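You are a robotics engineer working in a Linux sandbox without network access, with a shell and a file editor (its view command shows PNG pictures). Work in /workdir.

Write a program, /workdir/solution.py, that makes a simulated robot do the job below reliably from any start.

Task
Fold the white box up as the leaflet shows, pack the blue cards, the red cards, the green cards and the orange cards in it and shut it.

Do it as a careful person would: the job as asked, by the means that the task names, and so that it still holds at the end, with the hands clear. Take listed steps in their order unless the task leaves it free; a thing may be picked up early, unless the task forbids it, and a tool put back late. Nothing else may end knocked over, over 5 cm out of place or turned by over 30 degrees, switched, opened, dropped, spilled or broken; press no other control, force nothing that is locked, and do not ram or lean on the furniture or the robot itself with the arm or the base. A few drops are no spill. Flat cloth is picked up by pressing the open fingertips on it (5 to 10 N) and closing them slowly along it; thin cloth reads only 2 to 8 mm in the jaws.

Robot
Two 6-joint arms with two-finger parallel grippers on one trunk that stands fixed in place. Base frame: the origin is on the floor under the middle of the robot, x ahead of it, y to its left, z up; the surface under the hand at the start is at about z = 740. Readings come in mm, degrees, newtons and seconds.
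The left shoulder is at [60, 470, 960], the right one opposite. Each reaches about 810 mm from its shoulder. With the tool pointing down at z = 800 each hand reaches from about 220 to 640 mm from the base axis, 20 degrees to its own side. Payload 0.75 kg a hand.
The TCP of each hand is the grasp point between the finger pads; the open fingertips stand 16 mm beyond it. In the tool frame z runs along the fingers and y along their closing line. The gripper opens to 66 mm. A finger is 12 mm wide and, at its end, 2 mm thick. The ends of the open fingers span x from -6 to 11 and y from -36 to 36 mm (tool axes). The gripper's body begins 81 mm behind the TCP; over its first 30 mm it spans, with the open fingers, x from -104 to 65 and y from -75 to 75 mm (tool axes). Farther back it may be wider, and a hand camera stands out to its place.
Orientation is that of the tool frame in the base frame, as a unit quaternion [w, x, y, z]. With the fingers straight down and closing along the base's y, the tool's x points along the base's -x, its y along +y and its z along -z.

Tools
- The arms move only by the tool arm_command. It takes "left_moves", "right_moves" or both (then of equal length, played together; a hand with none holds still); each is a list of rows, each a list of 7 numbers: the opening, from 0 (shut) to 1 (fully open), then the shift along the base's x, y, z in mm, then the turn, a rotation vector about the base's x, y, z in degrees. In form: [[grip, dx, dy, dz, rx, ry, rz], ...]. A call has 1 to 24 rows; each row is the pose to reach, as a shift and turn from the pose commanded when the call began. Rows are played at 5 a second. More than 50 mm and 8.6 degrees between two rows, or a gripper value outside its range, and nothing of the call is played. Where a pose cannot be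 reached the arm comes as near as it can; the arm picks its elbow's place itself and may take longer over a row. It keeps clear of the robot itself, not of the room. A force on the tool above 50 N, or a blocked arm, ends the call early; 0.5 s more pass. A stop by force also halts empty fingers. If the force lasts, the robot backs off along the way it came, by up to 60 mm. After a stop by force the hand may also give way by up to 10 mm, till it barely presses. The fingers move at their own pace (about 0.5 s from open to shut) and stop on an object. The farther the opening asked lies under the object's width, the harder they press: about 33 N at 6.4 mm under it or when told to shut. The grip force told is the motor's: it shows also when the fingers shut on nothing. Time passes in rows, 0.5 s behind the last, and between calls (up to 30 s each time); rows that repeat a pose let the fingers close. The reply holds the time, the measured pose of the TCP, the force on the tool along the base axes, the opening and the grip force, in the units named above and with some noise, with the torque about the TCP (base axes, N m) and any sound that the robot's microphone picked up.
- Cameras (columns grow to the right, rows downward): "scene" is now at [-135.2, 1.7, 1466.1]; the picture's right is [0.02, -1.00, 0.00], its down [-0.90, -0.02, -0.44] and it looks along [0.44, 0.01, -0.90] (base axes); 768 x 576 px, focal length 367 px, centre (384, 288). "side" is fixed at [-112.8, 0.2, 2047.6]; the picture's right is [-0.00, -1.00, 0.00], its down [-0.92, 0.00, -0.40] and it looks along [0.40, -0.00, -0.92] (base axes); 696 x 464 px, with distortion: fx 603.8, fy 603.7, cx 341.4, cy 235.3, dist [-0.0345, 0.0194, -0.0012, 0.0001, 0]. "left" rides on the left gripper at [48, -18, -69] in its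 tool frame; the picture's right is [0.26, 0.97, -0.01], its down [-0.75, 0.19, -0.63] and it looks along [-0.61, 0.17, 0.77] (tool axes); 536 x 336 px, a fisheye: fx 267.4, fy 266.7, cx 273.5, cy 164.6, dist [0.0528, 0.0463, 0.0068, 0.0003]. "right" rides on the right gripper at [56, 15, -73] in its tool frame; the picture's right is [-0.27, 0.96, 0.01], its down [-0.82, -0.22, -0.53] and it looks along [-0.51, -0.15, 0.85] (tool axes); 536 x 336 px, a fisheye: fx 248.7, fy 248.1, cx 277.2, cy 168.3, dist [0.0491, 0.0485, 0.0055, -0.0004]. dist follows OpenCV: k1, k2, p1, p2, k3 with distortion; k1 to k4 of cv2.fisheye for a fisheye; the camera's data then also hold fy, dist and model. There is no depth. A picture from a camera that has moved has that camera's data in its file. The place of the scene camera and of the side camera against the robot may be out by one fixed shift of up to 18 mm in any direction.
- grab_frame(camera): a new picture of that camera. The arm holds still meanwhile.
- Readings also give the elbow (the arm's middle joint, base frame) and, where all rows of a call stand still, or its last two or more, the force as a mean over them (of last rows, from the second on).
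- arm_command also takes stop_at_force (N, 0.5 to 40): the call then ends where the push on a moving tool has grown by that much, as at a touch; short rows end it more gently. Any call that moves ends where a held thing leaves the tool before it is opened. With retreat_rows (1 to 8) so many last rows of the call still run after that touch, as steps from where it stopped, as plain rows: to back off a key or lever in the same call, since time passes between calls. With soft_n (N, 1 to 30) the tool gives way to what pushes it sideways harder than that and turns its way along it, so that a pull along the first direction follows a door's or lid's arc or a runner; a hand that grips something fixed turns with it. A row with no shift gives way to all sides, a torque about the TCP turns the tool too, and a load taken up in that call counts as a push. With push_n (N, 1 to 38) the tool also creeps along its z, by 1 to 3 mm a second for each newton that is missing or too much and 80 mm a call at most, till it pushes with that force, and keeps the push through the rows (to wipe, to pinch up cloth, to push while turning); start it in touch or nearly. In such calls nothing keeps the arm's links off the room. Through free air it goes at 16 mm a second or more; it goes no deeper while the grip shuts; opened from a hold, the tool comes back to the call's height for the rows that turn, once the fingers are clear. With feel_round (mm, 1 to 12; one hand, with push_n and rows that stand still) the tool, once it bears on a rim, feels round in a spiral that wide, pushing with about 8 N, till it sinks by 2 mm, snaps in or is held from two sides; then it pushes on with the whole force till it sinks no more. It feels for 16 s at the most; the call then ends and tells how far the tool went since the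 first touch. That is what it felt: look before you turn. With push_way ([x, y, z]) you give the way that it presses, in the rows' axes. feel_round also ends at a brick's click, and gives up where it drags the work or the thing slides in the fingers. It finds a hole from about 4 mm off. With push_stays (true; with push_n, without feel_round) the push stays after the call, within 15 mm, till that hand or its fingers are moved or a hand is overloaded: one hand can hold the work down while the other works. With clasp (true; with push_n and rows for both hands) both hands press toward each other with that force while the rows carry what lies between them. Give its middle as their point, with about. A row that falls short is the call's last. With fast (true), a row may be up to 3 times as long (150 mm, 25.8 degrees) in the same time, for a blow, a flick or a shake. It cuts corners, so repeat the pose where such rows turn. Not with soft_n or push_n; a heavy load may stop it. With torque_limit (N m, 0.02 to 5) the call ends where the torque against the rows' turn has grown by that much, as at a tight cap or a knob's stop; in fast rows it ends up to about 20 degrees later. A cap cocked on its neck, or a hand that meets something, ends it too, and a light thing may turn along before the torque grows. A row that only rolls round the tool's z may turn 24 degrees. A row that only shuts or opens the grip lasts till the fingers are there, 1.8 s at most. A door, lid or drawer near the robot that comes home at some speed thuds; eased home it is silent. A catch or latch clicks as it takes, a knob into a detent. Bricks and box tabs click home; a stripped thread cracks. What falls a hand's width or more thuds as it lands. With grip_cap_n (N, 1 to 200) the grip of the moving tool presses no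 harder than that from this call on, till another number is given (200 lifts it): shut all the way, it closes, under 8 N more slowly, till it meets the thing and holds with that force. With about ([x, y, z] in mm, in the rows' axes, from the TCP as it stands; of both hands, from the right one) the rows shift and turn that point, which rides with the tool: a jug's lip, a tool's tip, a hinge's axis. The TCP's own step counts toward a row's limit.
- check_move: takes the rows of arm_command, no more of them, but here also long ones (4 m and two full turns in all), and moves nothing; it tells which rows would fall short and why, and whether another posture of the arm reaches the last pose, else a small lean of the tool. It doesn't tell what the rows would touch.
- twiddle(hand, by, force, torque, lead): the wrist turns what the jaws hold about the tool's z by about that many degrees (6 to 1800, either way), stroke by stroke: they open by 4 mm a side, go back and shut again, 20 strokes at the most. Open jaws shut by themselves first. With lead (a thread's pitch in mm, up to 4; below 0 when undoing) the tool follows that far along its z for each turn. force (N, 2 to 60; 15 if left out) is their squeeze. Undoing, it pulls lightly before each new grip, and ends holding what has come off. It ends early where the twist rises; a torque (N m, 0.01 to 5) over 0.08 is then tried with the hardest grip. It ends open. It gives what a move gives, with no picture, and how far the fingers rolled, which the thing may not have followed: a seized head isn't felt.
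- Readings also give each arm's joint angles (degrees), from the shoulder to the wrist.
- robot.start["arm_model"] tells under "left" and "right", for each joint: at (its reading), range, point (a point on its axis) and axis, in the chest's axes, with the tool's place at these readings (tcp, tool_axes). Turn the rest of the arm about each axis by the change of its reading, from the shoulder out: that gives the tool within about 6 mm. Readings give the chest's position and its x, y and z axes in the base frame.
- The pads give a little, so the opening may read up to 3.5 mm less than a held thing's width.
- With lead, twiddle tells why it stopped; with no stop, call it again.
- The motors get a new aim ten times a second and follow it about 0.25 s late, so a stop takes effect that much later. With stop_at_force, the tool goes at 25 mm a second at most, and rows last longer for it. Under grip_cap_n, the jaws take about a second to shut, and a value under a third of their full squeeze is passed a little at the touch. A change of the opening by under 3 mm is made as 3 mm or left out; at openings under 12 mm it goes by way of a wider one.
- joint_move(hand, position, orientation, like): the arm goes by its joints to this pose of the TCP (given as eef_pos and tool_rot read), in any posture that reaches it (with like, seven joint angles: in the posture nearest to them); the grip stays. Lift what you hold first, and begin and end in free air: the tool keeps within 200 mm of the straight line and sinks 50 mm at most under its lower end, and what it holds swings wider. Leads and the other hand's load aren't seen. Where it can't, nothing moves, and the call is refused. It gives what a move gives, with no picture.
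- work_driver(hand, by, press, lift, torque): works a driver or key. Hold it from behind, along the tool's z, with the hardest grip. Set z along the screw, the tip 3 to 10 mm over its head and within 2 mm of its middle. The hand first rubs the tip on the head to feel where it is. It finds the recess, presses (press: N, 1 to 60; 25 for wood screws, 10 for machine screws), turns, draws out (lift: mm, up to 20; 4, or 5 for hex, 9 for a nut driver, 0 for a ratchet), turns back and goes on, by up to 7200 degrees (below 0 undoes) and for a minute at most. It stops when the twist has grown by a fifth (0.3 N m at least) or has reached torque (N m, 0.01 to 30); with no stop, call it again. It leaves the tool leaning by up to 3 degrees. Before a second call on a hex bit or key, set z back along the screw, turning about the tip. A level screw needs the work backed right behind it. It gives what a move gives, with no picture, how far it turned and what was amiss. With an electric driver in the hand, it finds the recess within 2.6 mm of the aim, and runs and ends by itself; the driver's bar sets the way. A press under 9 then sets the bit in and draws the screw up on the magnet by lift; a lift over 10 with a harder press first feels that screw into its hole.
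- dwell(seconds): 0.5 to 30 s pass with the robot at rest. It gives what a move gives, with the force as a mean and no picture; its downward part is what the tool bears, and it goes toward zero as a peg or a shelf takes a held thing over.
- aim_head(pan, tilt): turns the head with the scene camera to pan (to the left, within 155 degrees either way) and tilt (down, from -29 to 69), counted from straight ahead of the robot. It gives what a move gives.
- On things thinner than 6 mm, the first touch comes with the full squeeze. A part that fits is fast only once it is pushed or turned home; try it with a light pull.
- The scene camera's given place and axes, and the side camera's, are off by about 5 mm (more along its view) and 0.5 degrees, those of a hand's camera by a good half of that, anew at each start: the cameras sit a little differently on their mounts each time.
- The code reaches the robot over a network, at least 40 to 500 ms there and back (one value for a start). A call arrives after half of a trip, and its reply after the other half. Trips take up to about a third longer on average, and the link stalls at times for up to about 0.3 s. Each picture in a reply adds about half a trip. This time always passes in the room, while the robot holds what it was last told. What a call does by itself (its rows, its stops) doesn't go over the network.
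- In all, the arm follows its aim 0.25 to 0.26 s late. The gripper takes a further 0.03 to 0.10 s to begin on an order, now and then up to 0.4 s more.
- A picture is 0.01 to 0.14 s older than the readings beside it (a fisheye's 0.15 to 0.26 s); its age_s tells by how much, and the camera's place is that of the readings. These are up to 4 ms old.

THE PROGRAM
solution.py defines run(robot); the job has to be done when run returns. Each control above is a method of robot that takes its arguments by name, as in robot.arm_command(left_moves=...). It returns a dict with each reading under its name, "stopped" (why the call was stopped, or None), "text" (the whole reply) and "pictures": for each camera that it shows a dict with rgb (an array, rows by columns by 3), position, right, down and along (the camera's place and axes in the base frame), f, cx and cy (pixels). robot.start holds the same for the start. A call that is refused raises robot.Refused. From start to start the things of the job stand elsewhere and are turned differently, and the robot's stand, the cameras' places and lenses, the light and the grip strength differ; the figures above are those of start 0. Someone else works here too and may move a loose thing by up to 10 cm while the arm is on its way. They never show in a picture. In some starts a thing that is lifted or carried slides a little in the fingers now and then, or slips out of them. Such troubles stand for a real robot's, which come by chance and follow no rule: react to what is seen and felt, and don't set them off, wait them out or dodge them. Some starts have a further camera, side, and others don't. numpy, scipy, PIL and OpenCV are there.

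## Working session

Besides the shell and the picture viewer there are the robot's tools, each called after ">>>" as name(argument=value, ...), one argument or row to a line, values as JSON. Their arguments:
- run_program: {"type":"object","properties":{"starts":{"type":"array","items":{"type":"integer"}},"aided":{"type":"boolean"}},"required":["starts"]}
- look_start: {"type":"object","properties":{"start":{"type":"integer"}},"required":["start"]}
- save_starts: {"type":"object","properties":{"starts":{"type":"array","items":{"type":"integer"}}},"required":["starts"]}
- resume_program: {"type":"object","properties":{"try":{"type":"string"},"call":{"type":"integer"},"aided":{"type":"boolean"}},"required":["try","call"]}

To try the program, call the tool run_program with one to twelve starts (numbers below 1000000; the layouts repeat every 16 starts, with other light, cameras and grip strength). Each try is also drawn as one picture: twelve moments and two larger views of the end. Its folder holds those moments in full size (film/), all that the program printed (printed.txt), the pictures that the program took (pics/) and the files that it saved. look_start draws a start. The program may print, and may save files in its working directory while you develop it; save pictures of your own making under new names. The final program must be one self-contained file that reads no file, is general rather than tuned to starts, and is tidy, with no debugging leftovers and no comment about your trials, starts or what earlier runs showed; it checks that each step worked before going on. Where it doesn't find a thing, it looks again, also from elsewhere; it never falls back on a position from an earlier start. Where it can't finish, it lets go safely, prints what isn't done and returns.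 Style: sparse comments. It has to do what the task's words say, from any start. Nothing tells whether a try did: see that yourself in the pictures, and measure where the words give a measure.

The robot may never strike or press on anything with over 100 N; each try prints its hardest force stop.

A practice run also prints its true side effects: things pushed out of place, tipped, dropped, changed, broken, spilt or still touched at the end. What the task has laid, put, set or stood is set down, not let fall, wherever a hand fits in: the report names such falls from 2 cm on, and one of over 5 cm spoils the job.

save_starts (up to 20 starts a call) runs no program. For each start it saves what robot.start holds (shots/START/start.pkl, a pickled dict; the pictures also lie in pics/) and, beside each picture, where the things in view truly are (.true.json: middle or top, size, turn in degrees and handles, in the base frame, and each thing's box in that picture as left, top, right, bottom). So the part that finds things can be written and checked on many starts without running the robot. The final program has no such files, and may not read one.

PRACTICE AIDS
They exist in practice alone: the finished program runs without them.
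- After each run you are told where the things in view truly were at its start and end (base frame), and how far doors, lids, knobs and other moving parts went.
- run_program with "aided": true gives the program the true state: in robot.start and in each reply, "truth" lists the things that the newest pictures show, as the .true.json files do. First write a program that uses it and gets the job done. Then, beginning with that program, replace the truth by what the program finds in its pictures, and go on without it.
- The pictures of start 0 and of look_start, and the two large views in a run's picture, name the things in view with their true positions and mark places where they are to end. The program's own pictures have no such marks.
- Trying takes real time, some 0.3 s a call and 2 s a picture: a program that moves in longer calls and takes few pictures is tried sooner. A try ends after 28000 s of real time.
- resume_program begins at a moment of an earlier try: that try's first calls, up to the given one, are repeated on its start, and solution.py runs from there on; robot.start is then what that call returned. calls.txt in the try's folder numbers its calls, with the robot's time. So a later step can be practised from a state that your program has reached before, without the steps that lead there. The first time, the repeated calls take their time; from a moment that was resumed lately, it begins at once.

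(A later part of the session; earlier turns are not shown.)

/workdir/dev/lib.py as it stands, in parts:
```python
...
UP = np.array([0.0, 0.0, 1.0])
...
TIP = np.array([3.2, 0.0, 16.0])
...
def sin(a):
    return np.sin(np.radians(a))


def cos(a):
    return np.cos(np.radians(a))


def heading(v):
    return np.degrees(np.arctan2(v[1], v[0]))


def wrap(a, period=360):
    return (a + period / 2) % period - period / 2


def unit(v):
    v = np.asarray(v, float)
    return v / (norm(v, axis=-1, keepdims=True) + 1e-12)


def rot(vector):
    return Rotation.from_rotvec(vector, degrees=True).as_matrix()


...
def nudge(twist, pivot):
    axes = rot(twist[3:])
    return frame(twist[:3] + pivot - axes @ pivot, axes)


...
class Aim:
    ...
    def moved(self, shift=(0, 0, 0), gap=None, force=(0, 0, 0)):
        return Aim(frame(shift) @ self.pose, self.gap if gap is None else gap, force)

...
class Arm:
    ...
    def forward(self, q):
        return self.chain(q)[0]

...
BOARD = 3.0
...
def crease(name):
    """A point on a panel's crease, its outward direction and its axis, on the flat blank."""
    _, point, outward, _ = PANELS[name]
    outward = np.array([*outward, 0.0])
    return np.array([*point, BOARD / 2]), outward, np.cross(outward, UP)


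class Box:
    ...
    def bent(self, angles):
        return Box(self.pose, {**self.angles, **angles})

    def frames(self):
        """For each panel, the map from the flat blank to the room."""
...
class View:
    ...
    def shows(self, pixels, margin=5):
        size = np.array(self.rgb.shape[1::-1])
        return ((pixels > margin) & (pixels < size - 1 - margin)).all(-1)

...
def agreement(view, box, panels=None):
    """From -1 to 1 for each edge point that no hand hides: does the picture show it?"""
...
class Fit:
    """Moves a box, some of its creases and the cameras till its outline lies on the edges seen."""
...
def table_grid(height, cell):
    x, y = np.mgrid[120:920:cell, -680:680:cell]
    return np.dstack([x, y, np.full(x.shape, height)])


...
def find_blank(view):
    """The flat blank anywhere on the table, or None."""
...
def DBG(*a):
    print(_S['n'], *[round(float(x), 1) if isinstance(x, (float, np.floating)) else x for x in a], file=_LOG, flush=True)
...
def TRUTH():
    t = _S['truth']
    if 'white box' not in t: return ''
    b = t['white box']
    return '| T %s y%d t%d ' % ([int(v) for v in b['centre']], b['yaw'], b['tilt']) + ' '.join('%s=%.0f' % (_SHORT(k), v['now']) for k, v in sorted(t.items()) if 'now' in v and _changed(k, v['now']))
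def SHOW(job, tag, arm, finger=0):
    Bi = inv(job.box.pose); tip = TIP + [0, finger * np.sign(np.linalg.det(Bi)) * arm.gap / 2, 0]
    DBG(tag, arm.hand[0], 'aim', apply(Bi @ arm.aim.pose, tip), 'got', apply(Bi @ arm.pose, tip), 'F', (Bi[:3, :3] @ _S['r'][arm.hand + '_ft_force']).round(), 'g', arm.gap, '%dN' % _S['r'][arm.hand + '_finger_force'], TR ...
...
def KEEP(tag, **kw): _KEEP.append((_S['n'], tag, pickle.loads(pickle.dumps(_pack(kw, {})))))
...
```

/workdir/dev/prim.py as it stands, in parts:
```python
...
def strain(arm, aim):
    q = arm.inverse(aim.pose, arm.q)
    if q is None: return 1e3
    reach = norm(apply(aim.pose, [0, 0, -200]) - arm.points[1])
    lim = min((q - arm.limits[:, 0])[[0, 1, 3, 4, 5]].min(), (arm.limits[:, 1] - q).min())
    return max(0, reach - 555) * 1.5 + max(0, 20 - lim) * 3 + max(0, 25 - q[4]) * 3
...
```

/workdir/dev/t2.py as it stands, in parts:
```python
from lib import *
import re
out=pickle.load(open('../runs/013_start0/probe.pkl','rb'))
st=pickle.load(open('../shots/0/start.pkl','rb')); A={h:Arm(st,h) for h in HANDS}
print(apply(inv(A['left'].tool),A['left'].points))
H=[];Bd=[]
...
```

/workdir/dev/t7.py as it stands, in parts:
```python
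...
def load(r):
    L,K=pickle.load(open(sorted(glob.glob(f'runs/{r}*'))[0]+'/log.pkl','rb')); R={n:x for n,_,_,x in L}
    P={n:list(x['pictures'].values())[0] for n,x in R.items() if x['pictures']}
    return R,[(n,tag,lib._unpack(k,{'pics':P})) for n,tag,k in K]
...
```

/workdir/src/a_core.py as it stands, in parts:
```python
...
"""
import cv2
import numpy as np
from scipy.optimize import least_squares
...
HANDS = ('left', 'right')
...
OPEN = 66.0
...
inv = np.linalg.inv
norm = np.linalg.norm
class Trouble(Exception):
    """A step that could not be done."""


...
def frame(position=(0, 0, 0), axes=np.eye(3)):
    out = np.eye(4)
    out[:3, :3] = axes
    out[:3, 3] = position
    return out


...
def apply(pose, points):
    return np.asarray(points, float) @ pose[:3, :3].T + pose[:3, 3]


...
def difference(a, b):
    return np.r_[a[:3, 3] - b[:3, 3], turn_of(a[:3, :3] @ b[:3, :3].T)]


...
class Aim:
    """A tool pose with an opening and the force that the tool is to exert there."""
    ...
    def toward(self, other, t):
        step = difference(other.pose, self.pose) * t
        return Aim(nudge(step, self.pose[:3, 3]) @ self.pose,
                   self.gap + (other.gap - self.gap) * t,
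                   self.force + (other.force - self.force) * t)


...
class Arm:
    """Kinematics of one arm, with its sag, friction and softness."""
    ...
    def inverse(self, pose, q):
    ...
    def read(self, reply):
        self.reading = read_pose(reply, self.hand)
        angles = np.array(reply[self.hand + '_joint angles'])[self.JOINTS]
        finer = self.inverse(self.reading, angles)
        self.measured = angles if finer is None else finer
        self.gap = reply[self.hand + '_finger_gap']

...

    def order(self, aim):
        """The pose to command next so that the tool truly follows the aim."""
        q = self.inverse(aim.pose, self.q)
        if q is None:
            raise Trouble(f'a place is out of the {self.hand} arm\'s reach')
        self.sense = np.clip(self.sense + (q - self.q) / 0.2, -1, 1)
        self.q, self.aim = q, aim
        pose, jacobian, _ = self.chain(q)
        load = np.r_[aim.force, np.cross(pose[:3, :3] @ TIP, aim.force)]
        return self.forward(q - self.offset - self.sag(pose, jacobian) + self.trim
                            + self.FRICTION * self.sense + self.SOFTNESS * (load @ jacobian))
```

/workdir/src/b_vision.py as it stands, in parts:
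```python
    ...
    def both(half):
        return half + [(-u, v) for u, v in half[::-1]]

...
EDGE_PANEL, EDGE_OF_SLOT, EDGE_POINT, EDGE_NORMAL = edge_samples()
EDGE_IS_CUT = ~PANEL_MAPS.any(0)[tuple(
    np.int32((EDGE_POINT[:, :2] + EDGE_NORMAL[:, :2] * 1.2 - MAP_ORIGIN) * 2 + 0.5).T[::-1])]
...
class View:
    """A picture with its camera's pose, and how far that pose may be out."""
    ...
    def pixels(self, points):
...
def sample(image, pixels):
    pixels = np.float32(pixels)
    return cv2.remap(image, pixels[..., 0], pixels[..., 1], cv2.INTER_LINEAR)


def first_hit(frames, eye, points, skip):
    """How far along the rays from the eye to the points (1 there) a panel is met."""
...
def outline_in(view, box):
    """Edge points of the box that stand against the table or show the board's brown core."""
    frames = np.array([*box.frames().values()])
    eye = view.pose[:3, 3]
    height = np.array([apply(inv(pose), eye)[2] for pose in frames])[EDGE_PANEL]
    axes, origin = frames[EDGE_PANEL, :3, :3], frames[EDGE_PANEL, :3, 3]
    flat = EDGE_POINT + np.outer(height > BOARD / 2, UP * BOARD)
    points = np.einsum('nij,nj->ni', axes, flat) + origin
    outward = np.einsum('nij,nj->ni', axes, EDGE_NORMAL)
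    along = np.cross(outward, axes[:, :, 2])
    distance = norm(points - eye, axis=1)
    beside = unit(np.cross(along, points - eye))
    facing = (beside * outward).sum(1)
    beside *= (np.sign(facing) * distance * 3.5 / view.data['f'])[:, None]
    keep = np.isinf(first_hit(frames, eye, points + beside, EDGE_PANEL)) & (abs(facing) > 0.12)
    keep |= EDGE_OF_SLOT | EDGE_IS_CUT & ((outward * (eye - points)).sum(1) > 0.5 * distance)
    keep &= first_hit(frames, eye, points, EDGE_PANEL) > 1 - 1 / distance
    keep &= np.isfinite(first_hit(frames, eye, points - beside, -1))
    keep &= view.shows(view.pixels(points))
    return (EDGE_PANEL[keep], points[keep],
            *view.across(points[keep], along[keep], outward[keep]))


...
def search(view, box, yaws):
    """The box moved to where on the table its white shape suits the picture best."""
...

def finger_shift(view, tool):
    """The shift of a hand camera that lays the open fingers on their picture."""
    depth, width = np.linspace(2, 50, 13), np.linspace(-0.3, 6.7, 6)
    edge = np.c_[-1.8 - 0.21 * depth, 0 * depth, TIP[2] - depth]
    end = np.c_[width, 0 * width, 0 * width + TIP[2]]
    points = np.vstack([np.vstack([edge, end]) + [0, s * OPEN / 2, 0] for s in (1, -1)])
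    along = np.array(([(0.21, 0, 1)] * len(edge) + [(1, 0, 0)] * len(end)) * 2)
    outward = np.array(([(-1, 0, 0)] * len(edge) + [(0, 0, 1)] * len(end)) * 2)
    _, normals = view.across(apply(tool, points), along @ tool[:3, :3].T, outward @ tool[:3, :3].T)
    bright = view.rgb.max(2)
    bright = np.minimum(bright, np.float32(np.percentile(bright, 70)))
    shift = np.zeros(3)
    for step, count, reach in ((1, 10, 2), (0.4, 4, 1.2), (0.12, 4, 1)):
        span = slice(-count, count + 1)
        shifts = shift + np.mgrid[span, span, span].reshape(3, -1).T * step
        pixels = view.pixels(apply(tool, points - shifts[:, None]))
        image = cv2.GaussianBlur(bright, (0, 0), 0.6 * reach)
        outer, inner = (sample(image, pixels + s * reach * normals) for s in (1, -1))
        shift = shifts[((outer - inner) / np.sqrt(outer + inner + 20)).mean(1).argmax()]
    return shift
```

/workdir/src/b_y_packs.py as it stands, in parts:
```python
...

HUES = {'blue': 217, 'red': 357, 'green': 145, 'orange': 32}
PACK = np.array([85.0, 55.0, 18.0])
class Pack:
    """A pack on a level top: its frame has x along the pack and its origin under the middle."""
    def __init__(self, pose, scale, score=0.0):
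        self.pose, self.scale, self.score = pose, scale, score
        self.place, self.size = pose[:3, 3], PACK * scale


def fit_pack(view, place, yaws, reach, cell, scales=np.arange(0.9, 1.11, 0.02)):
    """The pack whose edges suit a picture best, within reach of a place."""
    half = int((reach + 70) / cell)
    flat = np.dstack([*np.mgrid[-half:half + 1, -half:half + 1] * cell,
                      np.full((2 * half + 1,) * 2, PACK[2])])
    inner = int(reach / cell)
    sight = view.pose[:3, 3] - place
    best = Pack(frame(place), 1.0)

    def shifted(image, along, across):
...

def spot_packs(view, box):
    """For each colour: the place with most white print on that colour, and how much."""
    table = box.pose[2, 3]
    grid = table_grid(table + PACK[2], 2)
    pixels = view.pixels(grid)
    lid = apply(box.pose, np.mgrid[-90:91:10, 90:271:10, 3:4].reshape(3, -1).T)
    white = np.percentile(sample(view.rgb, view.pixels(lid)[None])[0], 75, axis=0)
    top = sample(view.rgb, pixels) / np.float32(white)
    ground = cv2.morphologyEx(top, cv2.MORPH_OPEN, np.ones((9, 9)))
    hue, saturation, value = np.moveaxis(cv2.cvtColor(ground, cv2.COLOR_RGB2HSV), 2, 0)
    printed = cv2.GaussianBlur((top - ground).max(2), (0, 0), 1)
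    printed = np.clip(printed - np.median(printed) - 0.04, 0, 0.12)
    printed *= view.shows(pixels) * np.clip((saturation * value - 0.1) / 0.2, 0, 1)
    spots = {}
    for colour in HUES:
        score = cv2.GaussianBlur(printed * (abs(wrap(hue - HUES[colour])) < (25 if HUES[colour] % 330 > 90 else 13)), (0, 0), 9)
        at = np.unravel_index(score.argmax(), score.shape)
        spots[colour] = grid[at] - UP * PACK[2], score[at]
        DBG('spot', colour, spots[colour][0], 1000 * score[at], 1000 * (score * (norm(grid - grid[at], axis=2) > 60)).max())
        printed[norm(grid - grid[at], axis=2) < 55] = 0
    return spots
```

```bash
cd /workdir && mkdir -p old && cp -r src old/src1 && cp dev/prim.py old/ && python3 - <<'EOF'
import re
def sub(f,a,b,n=1):
    s=open(f).read(); assert a in s,(f,a); open(f,'w').write(s.replace(a,b,n))
sub('src/a_core.py','import cv2\n','import re\n\nimport cv2\n')
sub('src/a_core.py','''    """A step that could not be done."""
''','''    """An attempt that went wrong."""


class Unfinished(Exception):
    """A step that could not be done."""


def expect(condition, complaint):
    if not condition:
        raise Trouble(complaint)
''')
sub('src/a_core.py','''        angles = np.array(reply[self.hand + '_joint angles'])[self.JOINTS]
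        finer = self.inverse(self.reading, angles)
        self.measured = angles if finer is None else finer
''','''        self.angles = list(reply[self.hand + '_joint angles'])
        rough = np.array(self.angles)[self.JOINTS]
        finer = self.inverse(self.reading, rough)
        self.measured = rough if finer is None else finer
''')
sub('src/a_core.py','''        if q is None:
            raise Trouble(f'a place is out of the {self.hand} arm\\'s reach')
''','''        expect(q is not None, f'a place is out of reach of the {self.hand} arm')
''')
sub('src/a_core.py','''    def order(self, aim):''','''    def strain(self, aim):
        """Zero for an easy pose; grows toward the ends of the reach and of the joints."""
        reach = norm(apply(aim.pose, [0, 0, -200]) - self.points[1])
        q = self.inverse(aim.pose, self.home) if reach < 590 else None
        if q is None:
            return 1000.0
        room = min(np.delete(q - self.limits[:, 0], 2).min(), (self.limits[:, 1] - q).min())
        return 3 * (max(0, reach - 560) + max(0, 25 - room) + max(0, 30 - q[4]))

    def rows(self, aims, step):
        """The way through these aims, cut into short rows."""
        rows, last = [], self.aim
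        for aim in aims:
            change = difference(aim.pose, last.pose)
            count = 1 + int(max(norm(change[:3]) / step, norm(change[3:]) / 6.5,
                                norm(aim.force - last.force) / 8))
            rows += [last.toward(aim, (k + 1) / count) for k in range(count)]
            last = aim
        return rows

    def order(self, aim):''')
sub('src/b_vision.py','''    keep &= first_hit(frames, eye, points, EDGE_PANEL)''','''    keep &= EDGE_IS_CUT | EDGE_OF_SLOT | (points[:, 2] > box.pose[2, 3] + 12)
    keep &= first_hit(frames, eye, points, EDGE_PANEL)''')
sub('src/b_vision.py','''def finger_shift(''','''def table_front(view, height):
    """The table's near edge, as the coefficients of x in y."""
    def colours(x, y):
        points = np.stack(np.broadcast_arrays(x, y, height), -1)
        logs = np.log(sample(view.rgb, view.pixels(points)) + 15)
        return logs - 0.6 * logs.mean(-1, keepdims=True)

    x, y = np.mgrid[180:380:4, -400:401:10]
    wood = np.median(colours(x + 180, np.copysign(300, y) + y / 3), axis=(0, 1))
    lines = []
    for slope in np.arange(-0.2, 0.21, 0.01):
        unlike = norm(colours(x + slope * y, y) - wood, axis=2).clip(0, 0.35).mean(1)
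        step = unlike[:-4] - unlike[4:]
        lines.append((step.max(), slope, x[step.argmax() + 2, 0]))
    return max(lines)[1:]


def finger_shift(''')
EOF
cat > src/c_rig.py <<'EOF'


# --------------------------------------------------------------- the robot

class Rig:
    """Moves both arms and takes pictures, in one calibrated frame."""

    def __init__(self, robot):
        self.robot = robot
        self.arms = {hand: Arm(robot.start, hand) for hand in HANDS}
        self.head_error = np.eye(4)
        self.clicks = 0

    def take(self, reply):
        self.clicks += reply['text'].count('click')
        for arm in self.arms.values():
            arm.read(reply)
        return reply

    def move(self, paths, step=25.0, rest=0):
        """Plays lists of aims for one arm or both."""
        rows = {arm: arm.rows(aims, step) for arm, aims in paths.items()}
        length = max(map(len, rows.values())) + rest
        rows = {arm: aims + aims[-1:] * (length - len(aims)) for arm, aims in rows.items()}
        done = 0
        while done < length:
            stop = self.play({arm: aims[done:done + 24] for arm, aims in rows.items()})
            if not stop:
                done += 24
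                continue
            row = re.search(r'row (\d+)', stop)
            done = min(length, done + (max(1, int(row[1])) if row else 1))
            aims = {arm: rows[arm][done - 1] if arm in rows else arm.aim
                    for arm in self.arms.values()}
            self.regain()
            expect('left the tool' in stop, stop)
            self.move({arm: [aim] for arm, aim in aims.items()}, step)

    def play(self, rows):
        """One call; returns why it ended early, if it did."""
        moves = {}
        poses = {arm: [arm.order(aim) for aim in aims] for arm, aims in rows.items()}
        for arm, aims in rows.items():
            moves[arm.hand + '_moves'] = [
                [float(np.clip(aim.gap / OPEN, 0, 1)), *difference(pose, arm.command).tolist()]
                for aim, pose in zip(aims, poses[arm])]
        try:
            reply = self.take(self.robot.arm_command(**moves))
        except self.robot.Refused as refusal:
            return f'refused: {refusal}'
        for arm in rows:
            arm.command = poses[arm][-1]
        short = re.search(r'.*out of reach.*', reply['text'])
        return reply['stopped'] or short and short[0]

    def regain(self):
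        """After a stop, gives both arms a known command again, where they stand."""
        for arm in self.arms.values():
            arm.q = arm.measured + arm.offset
            arm.command = arm.order(Aim(arm.pose, arm.aim.gap))
            x, y, z, w = Rotation.from_matrix(arm.command[:3, :3]).as_quat().tolist()
            try:
                self.take(self.robot.joint_move(
                    hand=arm.hand, position=arm.command[:3, 3].tolist(),
                    orientation=[w, x, y, z], like=arm.angles))
            except self.robot.Refused:
                arm.command = arm.reading

    def settle(self, arm, tolerance=1.0):
        """In free air, trims the command till the tool is on its aim."""
        for _ in range(3):
            if norm(difference(arm.pose, arm.aim.pose)[:3]) < tolerance:
                return
            error = arm.q - arm.measured - arm.offset
            arm.trim = np.clip(arm.trim + 0.7 * error, -1.5, 1.5)
            arm.sense = np.clip(arm.sense + error / 0.15, -1, 1)
            self.move({arm: [arm.aim]})

    def picture(self, camera):
        return View(self.robot.grab_frame(camera=camera)['pictures'][camera])

    def view(self, camera):
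        view = self.picture(camera)
        if camera in HANDS:
            arm = self.arms[camera]
            view.pose = arm.pose @ arm.mount @ inv(arm.reading) @ view.pose
            view.pivot, view.doubt = arm.pose[:3, 3], (1.5, 0.4)
        else:
            view.pose = self.head_error @ view.pose
        return view
EOF
python3 - <<'EOF'
import pickle
L=pickle.load(open('/workdir/runs/027_start0/log.pkl','rb'))[0]
print([r['stopped'] for n,_,_,r in L if r['stopped']])
st=pickle.load(open('/workdir/shots/0/start.pkl','rb')); print(st['arm_model']['left']['at'], st['arm_model']['left']['range'], st['left_joint angles'])
st=pickle.load(open('/workdir/shots/1/start.pkl','rb')); print(st['arm_model']['left']['at'], st['arm_model']['right']['at'])
EOF
```

```text
['stopped in row 4 (right hand): the held thing left the tool; the commanded pose is now the measured one']
[54.45, 28.94, 0.0, 59.95, 0.07, 92.58, 54.13] [[-175.0, 175.0], [-104.0, 70.0], [0.0, 0.0], [2.0, 178.0], [-175.0, 175.0], [-105.0, 126.0], [-175.0, 175.0]] [54.4, 28.9, 0.0, 59.9, 0.1, 92.6, 54.1]
[51.93, 17.66, 0.0, 81.8, 0.06, 81.97, 51.69] [38.64, -0.62, 0.0, 91.77, 0.04, 90.09, 38.51]
```

```bash
cd /workdir && python3 - <<'EOF'
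s=open('src/b_y_packs.py').read()
s=s.replace('''        self.place, self.size = pose[:3, 3], PACK * scale
''','''        self.place, self.size = pose[:3, 3], PACK * scale

    def footprint(self, margin=0):
        corners = np.array([(1, 1, 0), (1, -1, 0), (-1, -1, 0), (-1, 1, 0)])
        return apply(self.pose, corners * (self.size / 2 + margin))


def overlap(a, b):
    """Whether two sets of points cover common ground, seen from above."""
    a, b = (cv2.convexHull(np.float32(points[:, :2])) for points in (a, b))
    return cv2.intersectConvexConvex(a, b)[0] > 0
''')
s=s[:s.index('def spot_packs')]+'''def colour_marks(view, white, points):
    """For each colour, how much a grid of points 2 mm apart looks like a pack of it."""
    pixels = view.pixels(points)
    top = sample(view.rgb, pixels) / np.float32(white)
    ground = cv2.morphologyEx(top, cv2.MORPH_OPEN, np.ones((9, 9)))
    hue, saturation, value = np.moveaxis(cv2.cvtColor(ground, cv2.COLOR_RGB2HSV), 2, 0)
    printed = cv2.GaussianBlur((top - ground).max(2), (0, 0), 1)
    printed = np.clip((printed - np.percentile(printed, 30) - 0.05) / 0.12, 0, 1)
    vivid = view.shows(pixels) * np.clip((saturation * value - 0.06) / 0.14, 0, 1)
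    return {colour: vivid * (abs(wrap(hue - middle)) < span) * (printed + plain)
            for colour, (middle, span, plain) in HUES.items()}


def white_of(view, box):
    board = apply(box.pose, np.mgrid[-60:61:10, 90:231:10, 3:4].reshape(3, -1).T)
    return np.percentile(sample(view.rgb, view.pixels(board)[None])[0], 75, axis=0)


def spot_packs(view, box, colours, taken):
    """The packs of these colours that the picture shows away from the places taken."""
    grid = table_grid(box.pose[2, 3] + PACK[2], 2)
    marks = colour_marks(view, white_of(view, box), grid)
    packs = {}
    for colour in colours:
        free = (grid[..., 0] > 190) & (grid[..., 0] < 830) & (abs(grid[..., 1]) < 620)
        for place in [*taken, *(pack.place for pack in packs.values())]:
            free &= norm((grid - place)[..., :2], axis=2) > 50
        score, found = cv2.GaussianBlur(marks[colour] * free, (0, 0), 9), []
        floor = max(0.015, 0.35 * score.max())
        while len(found) < 4 and score.max() > floor:
            at = np.unravel_index(score.argmax(), score.shape)
            pack = fit_pack(view, grid[at] - UP * PACK[2], range(0, 180, 5), 24, 2, (0.93, 1, 1.07))
            found.append((pack.score * score[at] ** 0.25, pack))
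            score[norm(grid - grid[at], axis=2) < 60] = 0
        if found:
            pack = max(found, key=lambda f: f[0])[1]
            if pack.score > 0.85:
                packs[colour] = pack
    return packs
'''
s=s.replace("HUES = {'blue': 217, 'red': 357, 'green': 145, 'orange': 32}","""# colour: (hue, how far it may be off, weight of the colour alone beside the white print)
HUES = {'blue': (217, 30, 0.3), 'red': (357, 14, 0.1), 'green': (145, 30, 0.3),
        'orange': (32, 14, 0)}""")
open('src/b_y_packs.py','w').write(s)
EOF
cat > src/d_job.py <<'EOF'


# --------------------------------------------------------- the work bench

class Bench:
    """Keeps track of the box and the packs, and moves the hands about them."""

    def __init__(self, robot):
        self.rig = Rig(robot)
        self.move = self.rig.move
        self.box = self.lid_arm = self.front_arm = self.table_edge = None
        self.packs, self.packed = {}, {}

    def aim(self, *args, **options):
        return Aim.at(self.box.pose, *args, **options)

    def spot(self, name, angle, out, along=0, depth=-BOARD / 2, **others):
        """In the box frame: a point of a panel, the panel's outward direction and its normal."""
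        pose = Box(np.eye(4), self.box.angles).bent({**others, name: angle}).frames()[name]
        point, outward, axis = crease(name)
        return (apply(pose, point + out * outward + along * abs(axis) + depth * UP),
                pose[:3, :3] @ outward, pose[:3, 2])

    def tip(self, arm, finger=0):
        side = finger * np.sign(np.linalg.det(self.box.pose))
        return apply(inv(self.box.pose) @ arm.pose, TIP + [0, side * arm.gap / 2, 0])

    def raised(self, aim, height):
        return aim.moved(UP * max(0, self.box.pose[2, 3] + height + TIP[2] - aim.pose[2, 3]))

    def rise(self, arm, height=85):
        return [arm.aim.moved(), self.raised(arm.aim, height)]

    def way(self, arm, aim, height=85):
        return [*self.rise(arm, height), self.raised(aim, height), aim]

    def push(self, arm, force):
        return arm.aim.moved(force=self.box.pose[:3, :3] @ force)

    def park(self, *arms):
        self.move({arm: [Aim.at(np.eye(4), (250, 400 * arm.side, 960), (0, 0, 0), OPEN)]
                   for arm in arms or self.rig.arms.values()}, step=35)

    def withdraw(self, *arms, height=100):
        """Takes the hands, in this order, to where they look along the box from its two ends."""
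        for arm in arms:
            s = 1 if arm is self.lid_arm else -1
            post = self.aim((0, 65 + 265 * s, 150), (0, 0, -90 * s), OPEN)
            if norm(difference(post.pose, arm.aim.pose)) > 20:
                self.move({arm: [*self.rise(arm, height), post]}, step=35, rest=2)

    def let_go(self):
        arms = self.rig.arms.values()
        self.move({arm: [arm.aim.moved(gap=min(OPEN, arm.gap + 20) if arm.gap > 1 else 0)]
                   for arm in arms}, rest=3)
        if self.box:
            self.move({arm: self.rise(arm, 130) for arm in arms}, step=15)

    def survey(self):
        self.park()
        for pan in (0, 25, -25):
            self.rig.take(self.rig.robot.aim_head(pan=pan, tilt=52))
            self.box = find_blank(self.rig.view('scene'))
            if self.box:
                break
        if pan:
            self.rig.take(self.rig.robot.aim_head(pan=0, tilt=52))
        expect(self.box, 'the flat box is nowhere to be seen')
        order = HANDS if np.linalg.det(self.box.pose) > 0 else HANDS[::-1]
        self.lid_arm, self.front_arm = (self.rig.arms[hand] for hand in order)
        DBG('survey', self.box.pose[:3, 3], heading(self.box.pose[:, 0]), TRUTH())

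    def calibrate(self):
        """Uses the flat blank as a target to bring the arms and the cameras into one frame."""
        self.survey()
        sights = self.sight(self.front_arm, -1, -70) + self.sight(self.lid_arm, 1, 170)
        view = self.rig.view('scene')
        expect(agreement(view, self.box).mean() > 0.2, 'the box was moved')
        told = inv(self.rig.head_error) @ view.pose
        view.pivot, view.doubt = self.box.pose[:3, 3], (20, 0.6)
        Fit([view], self.box, [1e-3] * 6)
        pose = self.adjust(sights)
        self.rig.head_error = pose @ inv(self.box.pose) @ view.pose @ inv(told)
        self.box, view.pose = Box(pose), self.rig.head_error @ told
        self.table_edge = table_front(view, pose[2, 3])
        KEEP('cal', view=view, box=self.box)
        DBG('table', np.array(self.table_edge) * [100, 1], pose[:3, 3], ERR(self))

    def sight(self, arm, s, v):
        """In several postures: the arm's joint readings, and its tool as seen against the blank."""
        stops = [((-30, v, 110), (-15, 15 * s, 0)),
                 ((60, v, 70), (-15, 30 * s, 45 * s)),
                 ((50, v + 30 * s, 60), (-5, 35 * s, 90 * s)),
                 ((-90, v, 70), (-10, 20 * s, 90 * s)),
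                 ((-70, v + 50 * s, 60), (0, 5 * s, 0)),
                 ((-20, v - 30 * s, 90), (-25, 20 * s, -45 * s)),
                 ((-30, v + 30 * s, 80), (-10, 10 * s, -90 * s))]
        x, y, z = apply(self.box.pose, (0, v, 0))
        mirror = self.lid_arm.side
        over = frame((np.clip(x, 380, 430), y - mirror * v, z), np.diag([1, mirror, 1]))
        error, sights = np.eye(4), []
        for k, (point, stance) in enumerate(stops):
            aim = Aim.at(over, point, stance, OPEN)
            if k and arm.strain(aim) > 45:
                continue
            self.move({arm: [aim]}, step=35, rest=2)
            view = self.rig.picture(arm.hand)
            if k == 0:
                arm.mount = frame(finger_shift(view, arm.reading))
            camera = arm.mount @ inv(arm.reading) @ view.pose
            view.pose = error @ arm.pose @ camera
            view.pivot, view.doubt = arm.pose[:3, 3], (12, 3)
            fit = Fit([view], self.box, [1e-3] * 6, reaches=(40, 30, 16, 8, 5, 3))
            KEEP('sight', view=view, box=self.box, counts=fit.counts, total=fit.total, spread=fit.spread, agree=agreement(view, self.box).mean())
            if fit.counts[0] > 60 and fit.spread[6:9].max() < 1:
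                seen = view.pose @ inv(camera)
                error = frame(difference(seen, arm.pose)[:3])
                sights.append((arm, arm.measured, inv(self.box.pose) @ seen))
        self.park(arm)
        DBG('sights', arm.hand, len(sights), arm.mount[:3, 3])
        expect(len(sights) >= 3, f'the {arm.hand} camera did not find the box')
        return sights

    def adjust(self, sights):
        """Finds the joints' offsets that suit the sights; returns the blank's true pose."""
        centre = self.box.pose[:3, 3]
        prior = np.array([20, 20, 20, 0.3, 0.3, 2] + [0.6, 0.8, 0.8, 2, 2, 2, 0.35, 0.35, 0.35] * 2)
        level = np.r_[0, 0, 0, np.degrees(np.cross(self.box.pose[:3, 2], UP)), np.zeros(18)]

        def misfits(x):
            pose, rows = nudge(x[:6], centre) @ self.box.pose, []
            for arm, q, seen in sights:
                own = x[6:].reshape(2, 9)[HANDS.index(arm.hand)]
                tool = arm.forward(q + own[:6]) @ frame(axes=rot(own[6:]))
                rows.append(difference(pose @ seen, tool) / [1.3, 1.3, 1.3, 0.3, 0.3, 0.3])
            return np.r_[np.ravel(rows), (x - level) / prior]

        x = least_squares(misfits, level, loss='soft_l1', f_scale=2, x_scale=prior).x
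        DBG('adjust', x, misfits(x)[:-24].reshape(-1, 6).std(0))
        for arm, own in zip(self.rig.arms.values(), x[6:].reshape(2, 9)):
            arm.q = arm.q - arm.offset + own[:6]
            arm.offset, arm.mount = own[:6], frame(axes=rot(own[6:])) @ arm.mount
            arm.aim = Aim(arm.forward(arm.q), arm.aim.gap)
        return nudge(x[:6], centre) @ self.box.pose

    def locate(self):
        """Finds the box again in the head camera's picture; returns that picture."""
        view, doubt = self.rig.view('scene'), (10, 10, 0.01, 0.01, 0.01, 3)
        box = Fit([view], self.box, doubt).box
        if agreement(view, box).mean() < 0.3:
            other = Fit([view], search(view, self.box, range(-45, 46, 3)), doubt).box
            DBG('search', agreement(view, box).mean() * 100, agreement(view, other).mean() * 100)
            box = max(box, other, key=lambda b: agreement(view, b).sum())
        self.box = box
        return view

    def confirm(self):
        """With a hand about to touch the box: is it still where it was?"""
        known = self.box
        view = self.locate()
        change = difference(self.box.pose, known.pose)
        KEEP('confirm', view=view, box=self.box, known=known)
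        expect(norm(change[:2]) < 7 and abs(change[5]) < 3, 'the box was moved')
        self.box = known

    def look(self, *choices):
        """Measures the box and its creases; each choice lists the shapes that a part may have."""
        self.withdraw(self.front_arm, self.lid_arm)
        views = [self.locate(), *map(self.rig.view, HANDS)]
        KEEP('look', views=views, box=self.box, choices=choices)
        doubt = (3, 3, 0.01, 0.01, 0.01, 1)

        def refit():
            hinges = {name: 4 for name, angle in self.box.angles.items() if angle}
            self.box = Fit(views, self.box, doubt, hinges, (5, 3, 2)).box

        refit()
        for shapes in choices:
            self.box = max(map(self.box.bent, shapes), key=lambda box: sum(
                (agreement(view, box) + 0.4).sum() for view in views))
        refit()
        DBG('look', [int(100 * agreement(view, self.box).mean()) for view in views], ERR(self))

    def hold(self, arm, point, stance, force=25, height=BOARD):
        """Pins the box to the table with shut fingertips."""
        self.move({arm: self.way(arm, self.aim((*point, 75), stance, 0), 100)}, step=35)
        self.confirm()
        down = self.aim((*point, height), stance, 0)
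        self.move({arm: [down.moved(UP * 12), down.moved(UP * 5), down,
                         down.moved(force=-force * UP)]}, step=18)

    def slide_box(self, x, y, spare=0):
        """Brings the box, square to the robot, to a place where both arms can work on it."""
        for _ in range(4):
            pose = self.box.pose
            step = np.r_[x, y * self.lid_arm.side, 0, 0, 0, 0] - np.r_[
                pose[:2, 3], 0, 0, 0, heading(pose[:, 0])]
            if abs(step[0]) < 7 and abs(step[1]) < 12 and abs(step[5]) < 4:
                return
            goal = nudge(step, pose[:3, 3]) @ pose
            if norm(step[:2]) > 25 or spare:
                self.clear_way(goal, spare)
            if self.box.angles['front'] > 80:
                self.carry_tray(goal)
            else:
                self.drag_blank(goal)
            self.box, spare = Box(goal, self.box.angles), 0
            self.look()
        raise Trouble('the box did not slide')

    def drag_blank(self, goal):
        def pad(arm, v, spin):
            choices = [[Aim.at(pose, (u, v, BOARD), (-lean, lean * np.sign(v), spin), 0)
                        for pose in (self.box.pose, goal)]
                       for lean in (0, 8, 16, 24) for u in (-20, -60)]
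            return min(choices, key=lambda ends: sum(map(arm.strain, ends)))

        flat = self.box.angles['front'] + self.box.angles['top'] < 8
        pads = {self.lid_arm: pad(self.lid_arm, 200, -30),
                self.front_arm: pad(self.front_arm, -100 if flat else -25, 30)}
        self.move({arm: self.way(arm, a.moved(UP * 70), 110) for arm, (a, _) in pads.items()}, 35)
        self.confirm()
        paths, press = {}, -12 * UP
        for arm, (a, b) in pads.items():
            pull = press + 4 * unit(difference(b.pose, a.pose)[:3])
            paths[arm] = [a.moved(UP * 8), a, a.moved(force=press),
                          *(a.toward(b, t).moved(force=pull) for t in np.linspace(0, 1, 14)),
                          b.moved(force=press), b]
        self.move(paths, step=15)
        self.move({arm: self.rise(arm, 110) for arm in pads})

    def carry_tray(self, goal):
        def pinch(pose, gap):
            return Aim.at(pose, (-30, -78.2, 22), (-15, 0, 0), gap)

        arm = self.front_arm
        self.move({arm: self.way(arm, pinch(self.box.pose, 40).moved(UP * 50))}, step=35)
        self.confirm()
        self.move({arm: [pinch(self.box.pose, 40)]}, step=15)
        self.move({arm: [pinch(self.box.pose, 0)]}, rest=2)
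        expect(5 < arm.gap < 13, 'the front wall is not between the fingers')
        self.move({arm: [pinch(goal, 0)]}, step=12)
        self.move({arm: [pinch(goal, 40)]}, rest=2)
        self.move({arm: self.rise(arm)})

    # ------------------------------------------------------------- packs

    def find_packs(self):
        wanted = [colour for colour in HUES if colour not in self.packed]
        self.packs = {}
        self.park()
        for pan in (0, 30, -30):
            if pan:
                self.rig.take(self.rig.robot.aim_head(pan=pan, tilt=52))
            view = self.rig.view('scene') if pan else self.locate()
            taken = [pack.place for pack in (*self.packed.values(), *self.packs.values())]
            self.packs.update(spot_packs(view, self.box, wanted, taken))
            KEEP('packs', view=view, box=self.box, packs=self.packs, taken=taken, wanted=wanted)
            wanted = [colour for colour in wanted if colour not in self.packs]
            if not wanted:
                break
        if pan:
            self.rig.take(self.rig.robot.aim_head(pan=0, tilt=52))
        DBG('packs', *[PERR(self, c, p) for c, p in self.packs.items()], *wanted)

    def clear_way(self, goal, spare):
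        """Sets aside the packs that lie where the box is to go."""
        known = self.box.pose
        self.find_packs()
        expect(norm(difference(self.box.pose, known)) < 8, 'the box was moved')
        ground = np.vstack([corners for pose in (known, goal, goal @ frame((0, spare, 0)))
                            for corners in Box(pose, self.box.angles).corners()])
        for colour in sorted(self.packs, key=lambda c: -abs(self.packs[c].place[1])):
            if overlap(self.packs[colour].footprint(20 if spare else 8), ground):
                self.carry_pack(colour, self.free_place(colour, ground), 30)
                self.park()

    def free_place(self, colour, ground):
        pack = self.packs[colour]
        arm = self.arm_for(pack)
        others = [ground] + [p.footprint() for c, p in self.packs.items() if c != colour]
        places = [(x, y * arm.side, self.box.pose[2, 3])
                  for x in range(290, 581, 10) for y in range(250, 441, 10)
                  if x > np.polyval(self.table_edge, y * arm.side) + 55]
        for place in sorted(places, key=lambda p: norm(p - pack.place)):
            room = Pack(frame(place), pack.scale).footprint(27)
            if not any(overlap(room, other) for other in others):
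                return frame(place)
        raise Trouble(f'there is no room to set the {colour} cards aside')

    def arm_for(self, pack):
        return self.rig.arms['left' if pack.place[1] > 0 else 'right']

    @staticmethod
    def on_pack(pose, lean, gap=OPEN, height=0):
        return Aim.at(pose, (-7 * sin(lean), 0, 5 + height), (lean, 0, 0), gap)

    def plan_grasp(self, arm, start, end):
        """The easiest way to take a pack by its long sides: (cost, start, end, lean)."""
        def ways(pose):
            both = (pose, pose @ frame(axes=rot(UP * 180)))
            return [p for p in both if abs(heading(p[:, 0])) < 150]

        return min(((abs(lean) + sum(arm.strain(self.on_pack(p, lean)) for p in (a, b)), a, b, lean)
                    for a in ways(start) for b in ways(end) for lean in range(-20, 36, 5)),
                   key=lambda plan: plan[0])

    def inspect(self, arm, colour):
        """Measures a pack with the camera of the hand that hovers over it."""
        view, pack = self.rig.view(arm.hand), self.packs[colour]
        KEEP('inspect', view=view, pack=pack, colour=colour, box=self.box)
        yaw = heading(pack.pose[:, 0])
        pack = fit_pack(view, pack.place, yaw + np.arange(-90, 90, 5), 24, 2, (0.93, 1, 1.07))
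        score = pack.score
        pack = fit_pack(view, pack.place, heading(pack.pose[:, 0]) + np.arange(-4, 5), 5, 1)
        DBG('inspect', round(score * 100), PERR(self, colour, pack))
        expect(score > 0.85, f'the {colour} cards were moved')
        change = difference(pack.pose, self.packs[colour].pose)
        self.packs[colour] = pack
        return norm(change[:2]) < 8 and abs(change[5]) < 12

    def draw_near(self, arm, colour):
        """Draws a far pack toward the shoulder with a fingertip."""
        pack = self.packs[colour]
        home = heading(arm.points[1] - pack.place)
        others = [np.vstack(self.box.corners())] + [
            p.footprint() for c, p in self.packs.items() if c != colour]

        def blocked(shift):
            swept = np.vstack([pack.footprint(), pack.footprint(18) + shift])
            return any(overlap(swept, other) for other in others)

        shift = min((rot(UP * (home + turn)) @ [length, 0, 0]
                     for length in (80, 50) for turn in (0, 25, -25, 50, -50)), key=blocked)
        lean = np.interp(norm((arm.points[1] - pack.place)[:2]), (540, 720), (5, 48))
        top = Aim.at(frame(pack.place), UP * pack.size[2],
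                     (lean * cos(home), lean * sin(home), wrap(home + 180)), 0)
        self.move({arm: self.way(arm, top.moved(UP * 45, gap=OPEN), 110)}, step=35, rest=2)
        self.inspect(arm, colour)
        top = top.moved(self.packs[colour].place - pack.place)
        self.move({arm: [top.moved(UP * 20), top.moved(UP * 6), top, top.moved(force=-7 * UP),
                         top.moved(shift, force=2 * unit(shift) - 7 * UP), top.moved(shift),
                         top.moved(shift + UP * 40)]}, step=8)
        self.packs[colour] = Pack(frame(shift) @ self.packs[colour].pose, pack.scale)

    def take_pack(self, arm, colour, goal):
        for _ in range(6):
            cost, start, end, lean = self.plan_grasp(arm, self.packs[colour].pose, goal)
            DBG('grasp', colour, cost, heading(start[:, 0]), heading(end[:, 0]), lean)
            if max(arm.strain(self.on_pack(pose, lean)) for pose in (start, end)) > 50:
                self.draw_near(arm, colour)
                continue
            self.move({arm: self.way(arm, self.on_pack(start, lean, height=55), 70)}, 35, rest=2)
            if self.inspect(arm, colour):
                break
        else:
            raise Trouble(f'the {colour} cards are out of reach')
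        pack = self.packs[colour]
        turn = wrap(heading(pack.pose[:, 0]) - heading(start[:, 0]), 180)
        grasp = self.on_pack(frame(pack.place, start[:3, :3] @ rot(UP * turn)), lean)
        self.move({arm: [grasp.moved(UP * 22)]}, step=10)
        self.rig.settle(arm)
        self.move({arm: [grasp]}, step=6)
        SHOW(self, 'down', arm)
        expect(arm.pose[2, 3] < grasp.pose[2, 3] + 7, f'a finger landed on the {colour} cards')
        self.move({arm: [grasp.moved(gap=0)]}, rest=3)
        SHOW(self, 'shut', arm)
        expect(44 < arm.gap < 64, f'the {colour} cards are not between the fingers')
        return end, lean

    def carry_pack(self, colour, goal, height):
        """Takes a pack and sets it down at a goal, coming to it at that height over the table."""
        def check():
            expect(arm.gap > width - 4, f'the {colour} cards slipped out of the fingers')

        arm = self.arm_for(self.packs[colour])
        end, lean = self.take_pack(arm, colour, goal)
        width, down = arm.gap, self.on_pack(end, lean, 0)
        start, over = self.raised(arm.aim, height + 5), self.raised(down, height + 5)
        self.move({arm: [start]}, step=12)
        check()
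        self.move({arm: self.swing(start, over)}, step=18)
        check()
        self.rig.settle(arm)
        self.move({arm: [down, down.moved(force=-3 * UP)]}, step=8)
        SHOW(self, 'set', arm)
        check()
        self.move({arm: [down.moved(gap=min(OPEN, width + 8))]}, rest=3)
        self.move({arm: self.rise(arm)}, step=15)
        arm.trim = np.zeros(6)
        self.packs[colour] = Pack(end, (width + 1.2) / PACK[1])

    @staticmethod
    def swing(a, b):
        """From one aim to another, turning by way of the wrist's middle position."""
        turn = heading(b.pose[[1, 0], 1] * [1, -1]) - heading(a.pose[[1, 0], 1] * [1, -1])
        half = np.r_[difference(b.pose, a.pose)[:3], UP * turn] / 2
        return [Aim(nudge(half, a.pose[:3, 3]) @ a.pose, a.gap), b]
EOF
```

```text
(no output)
```

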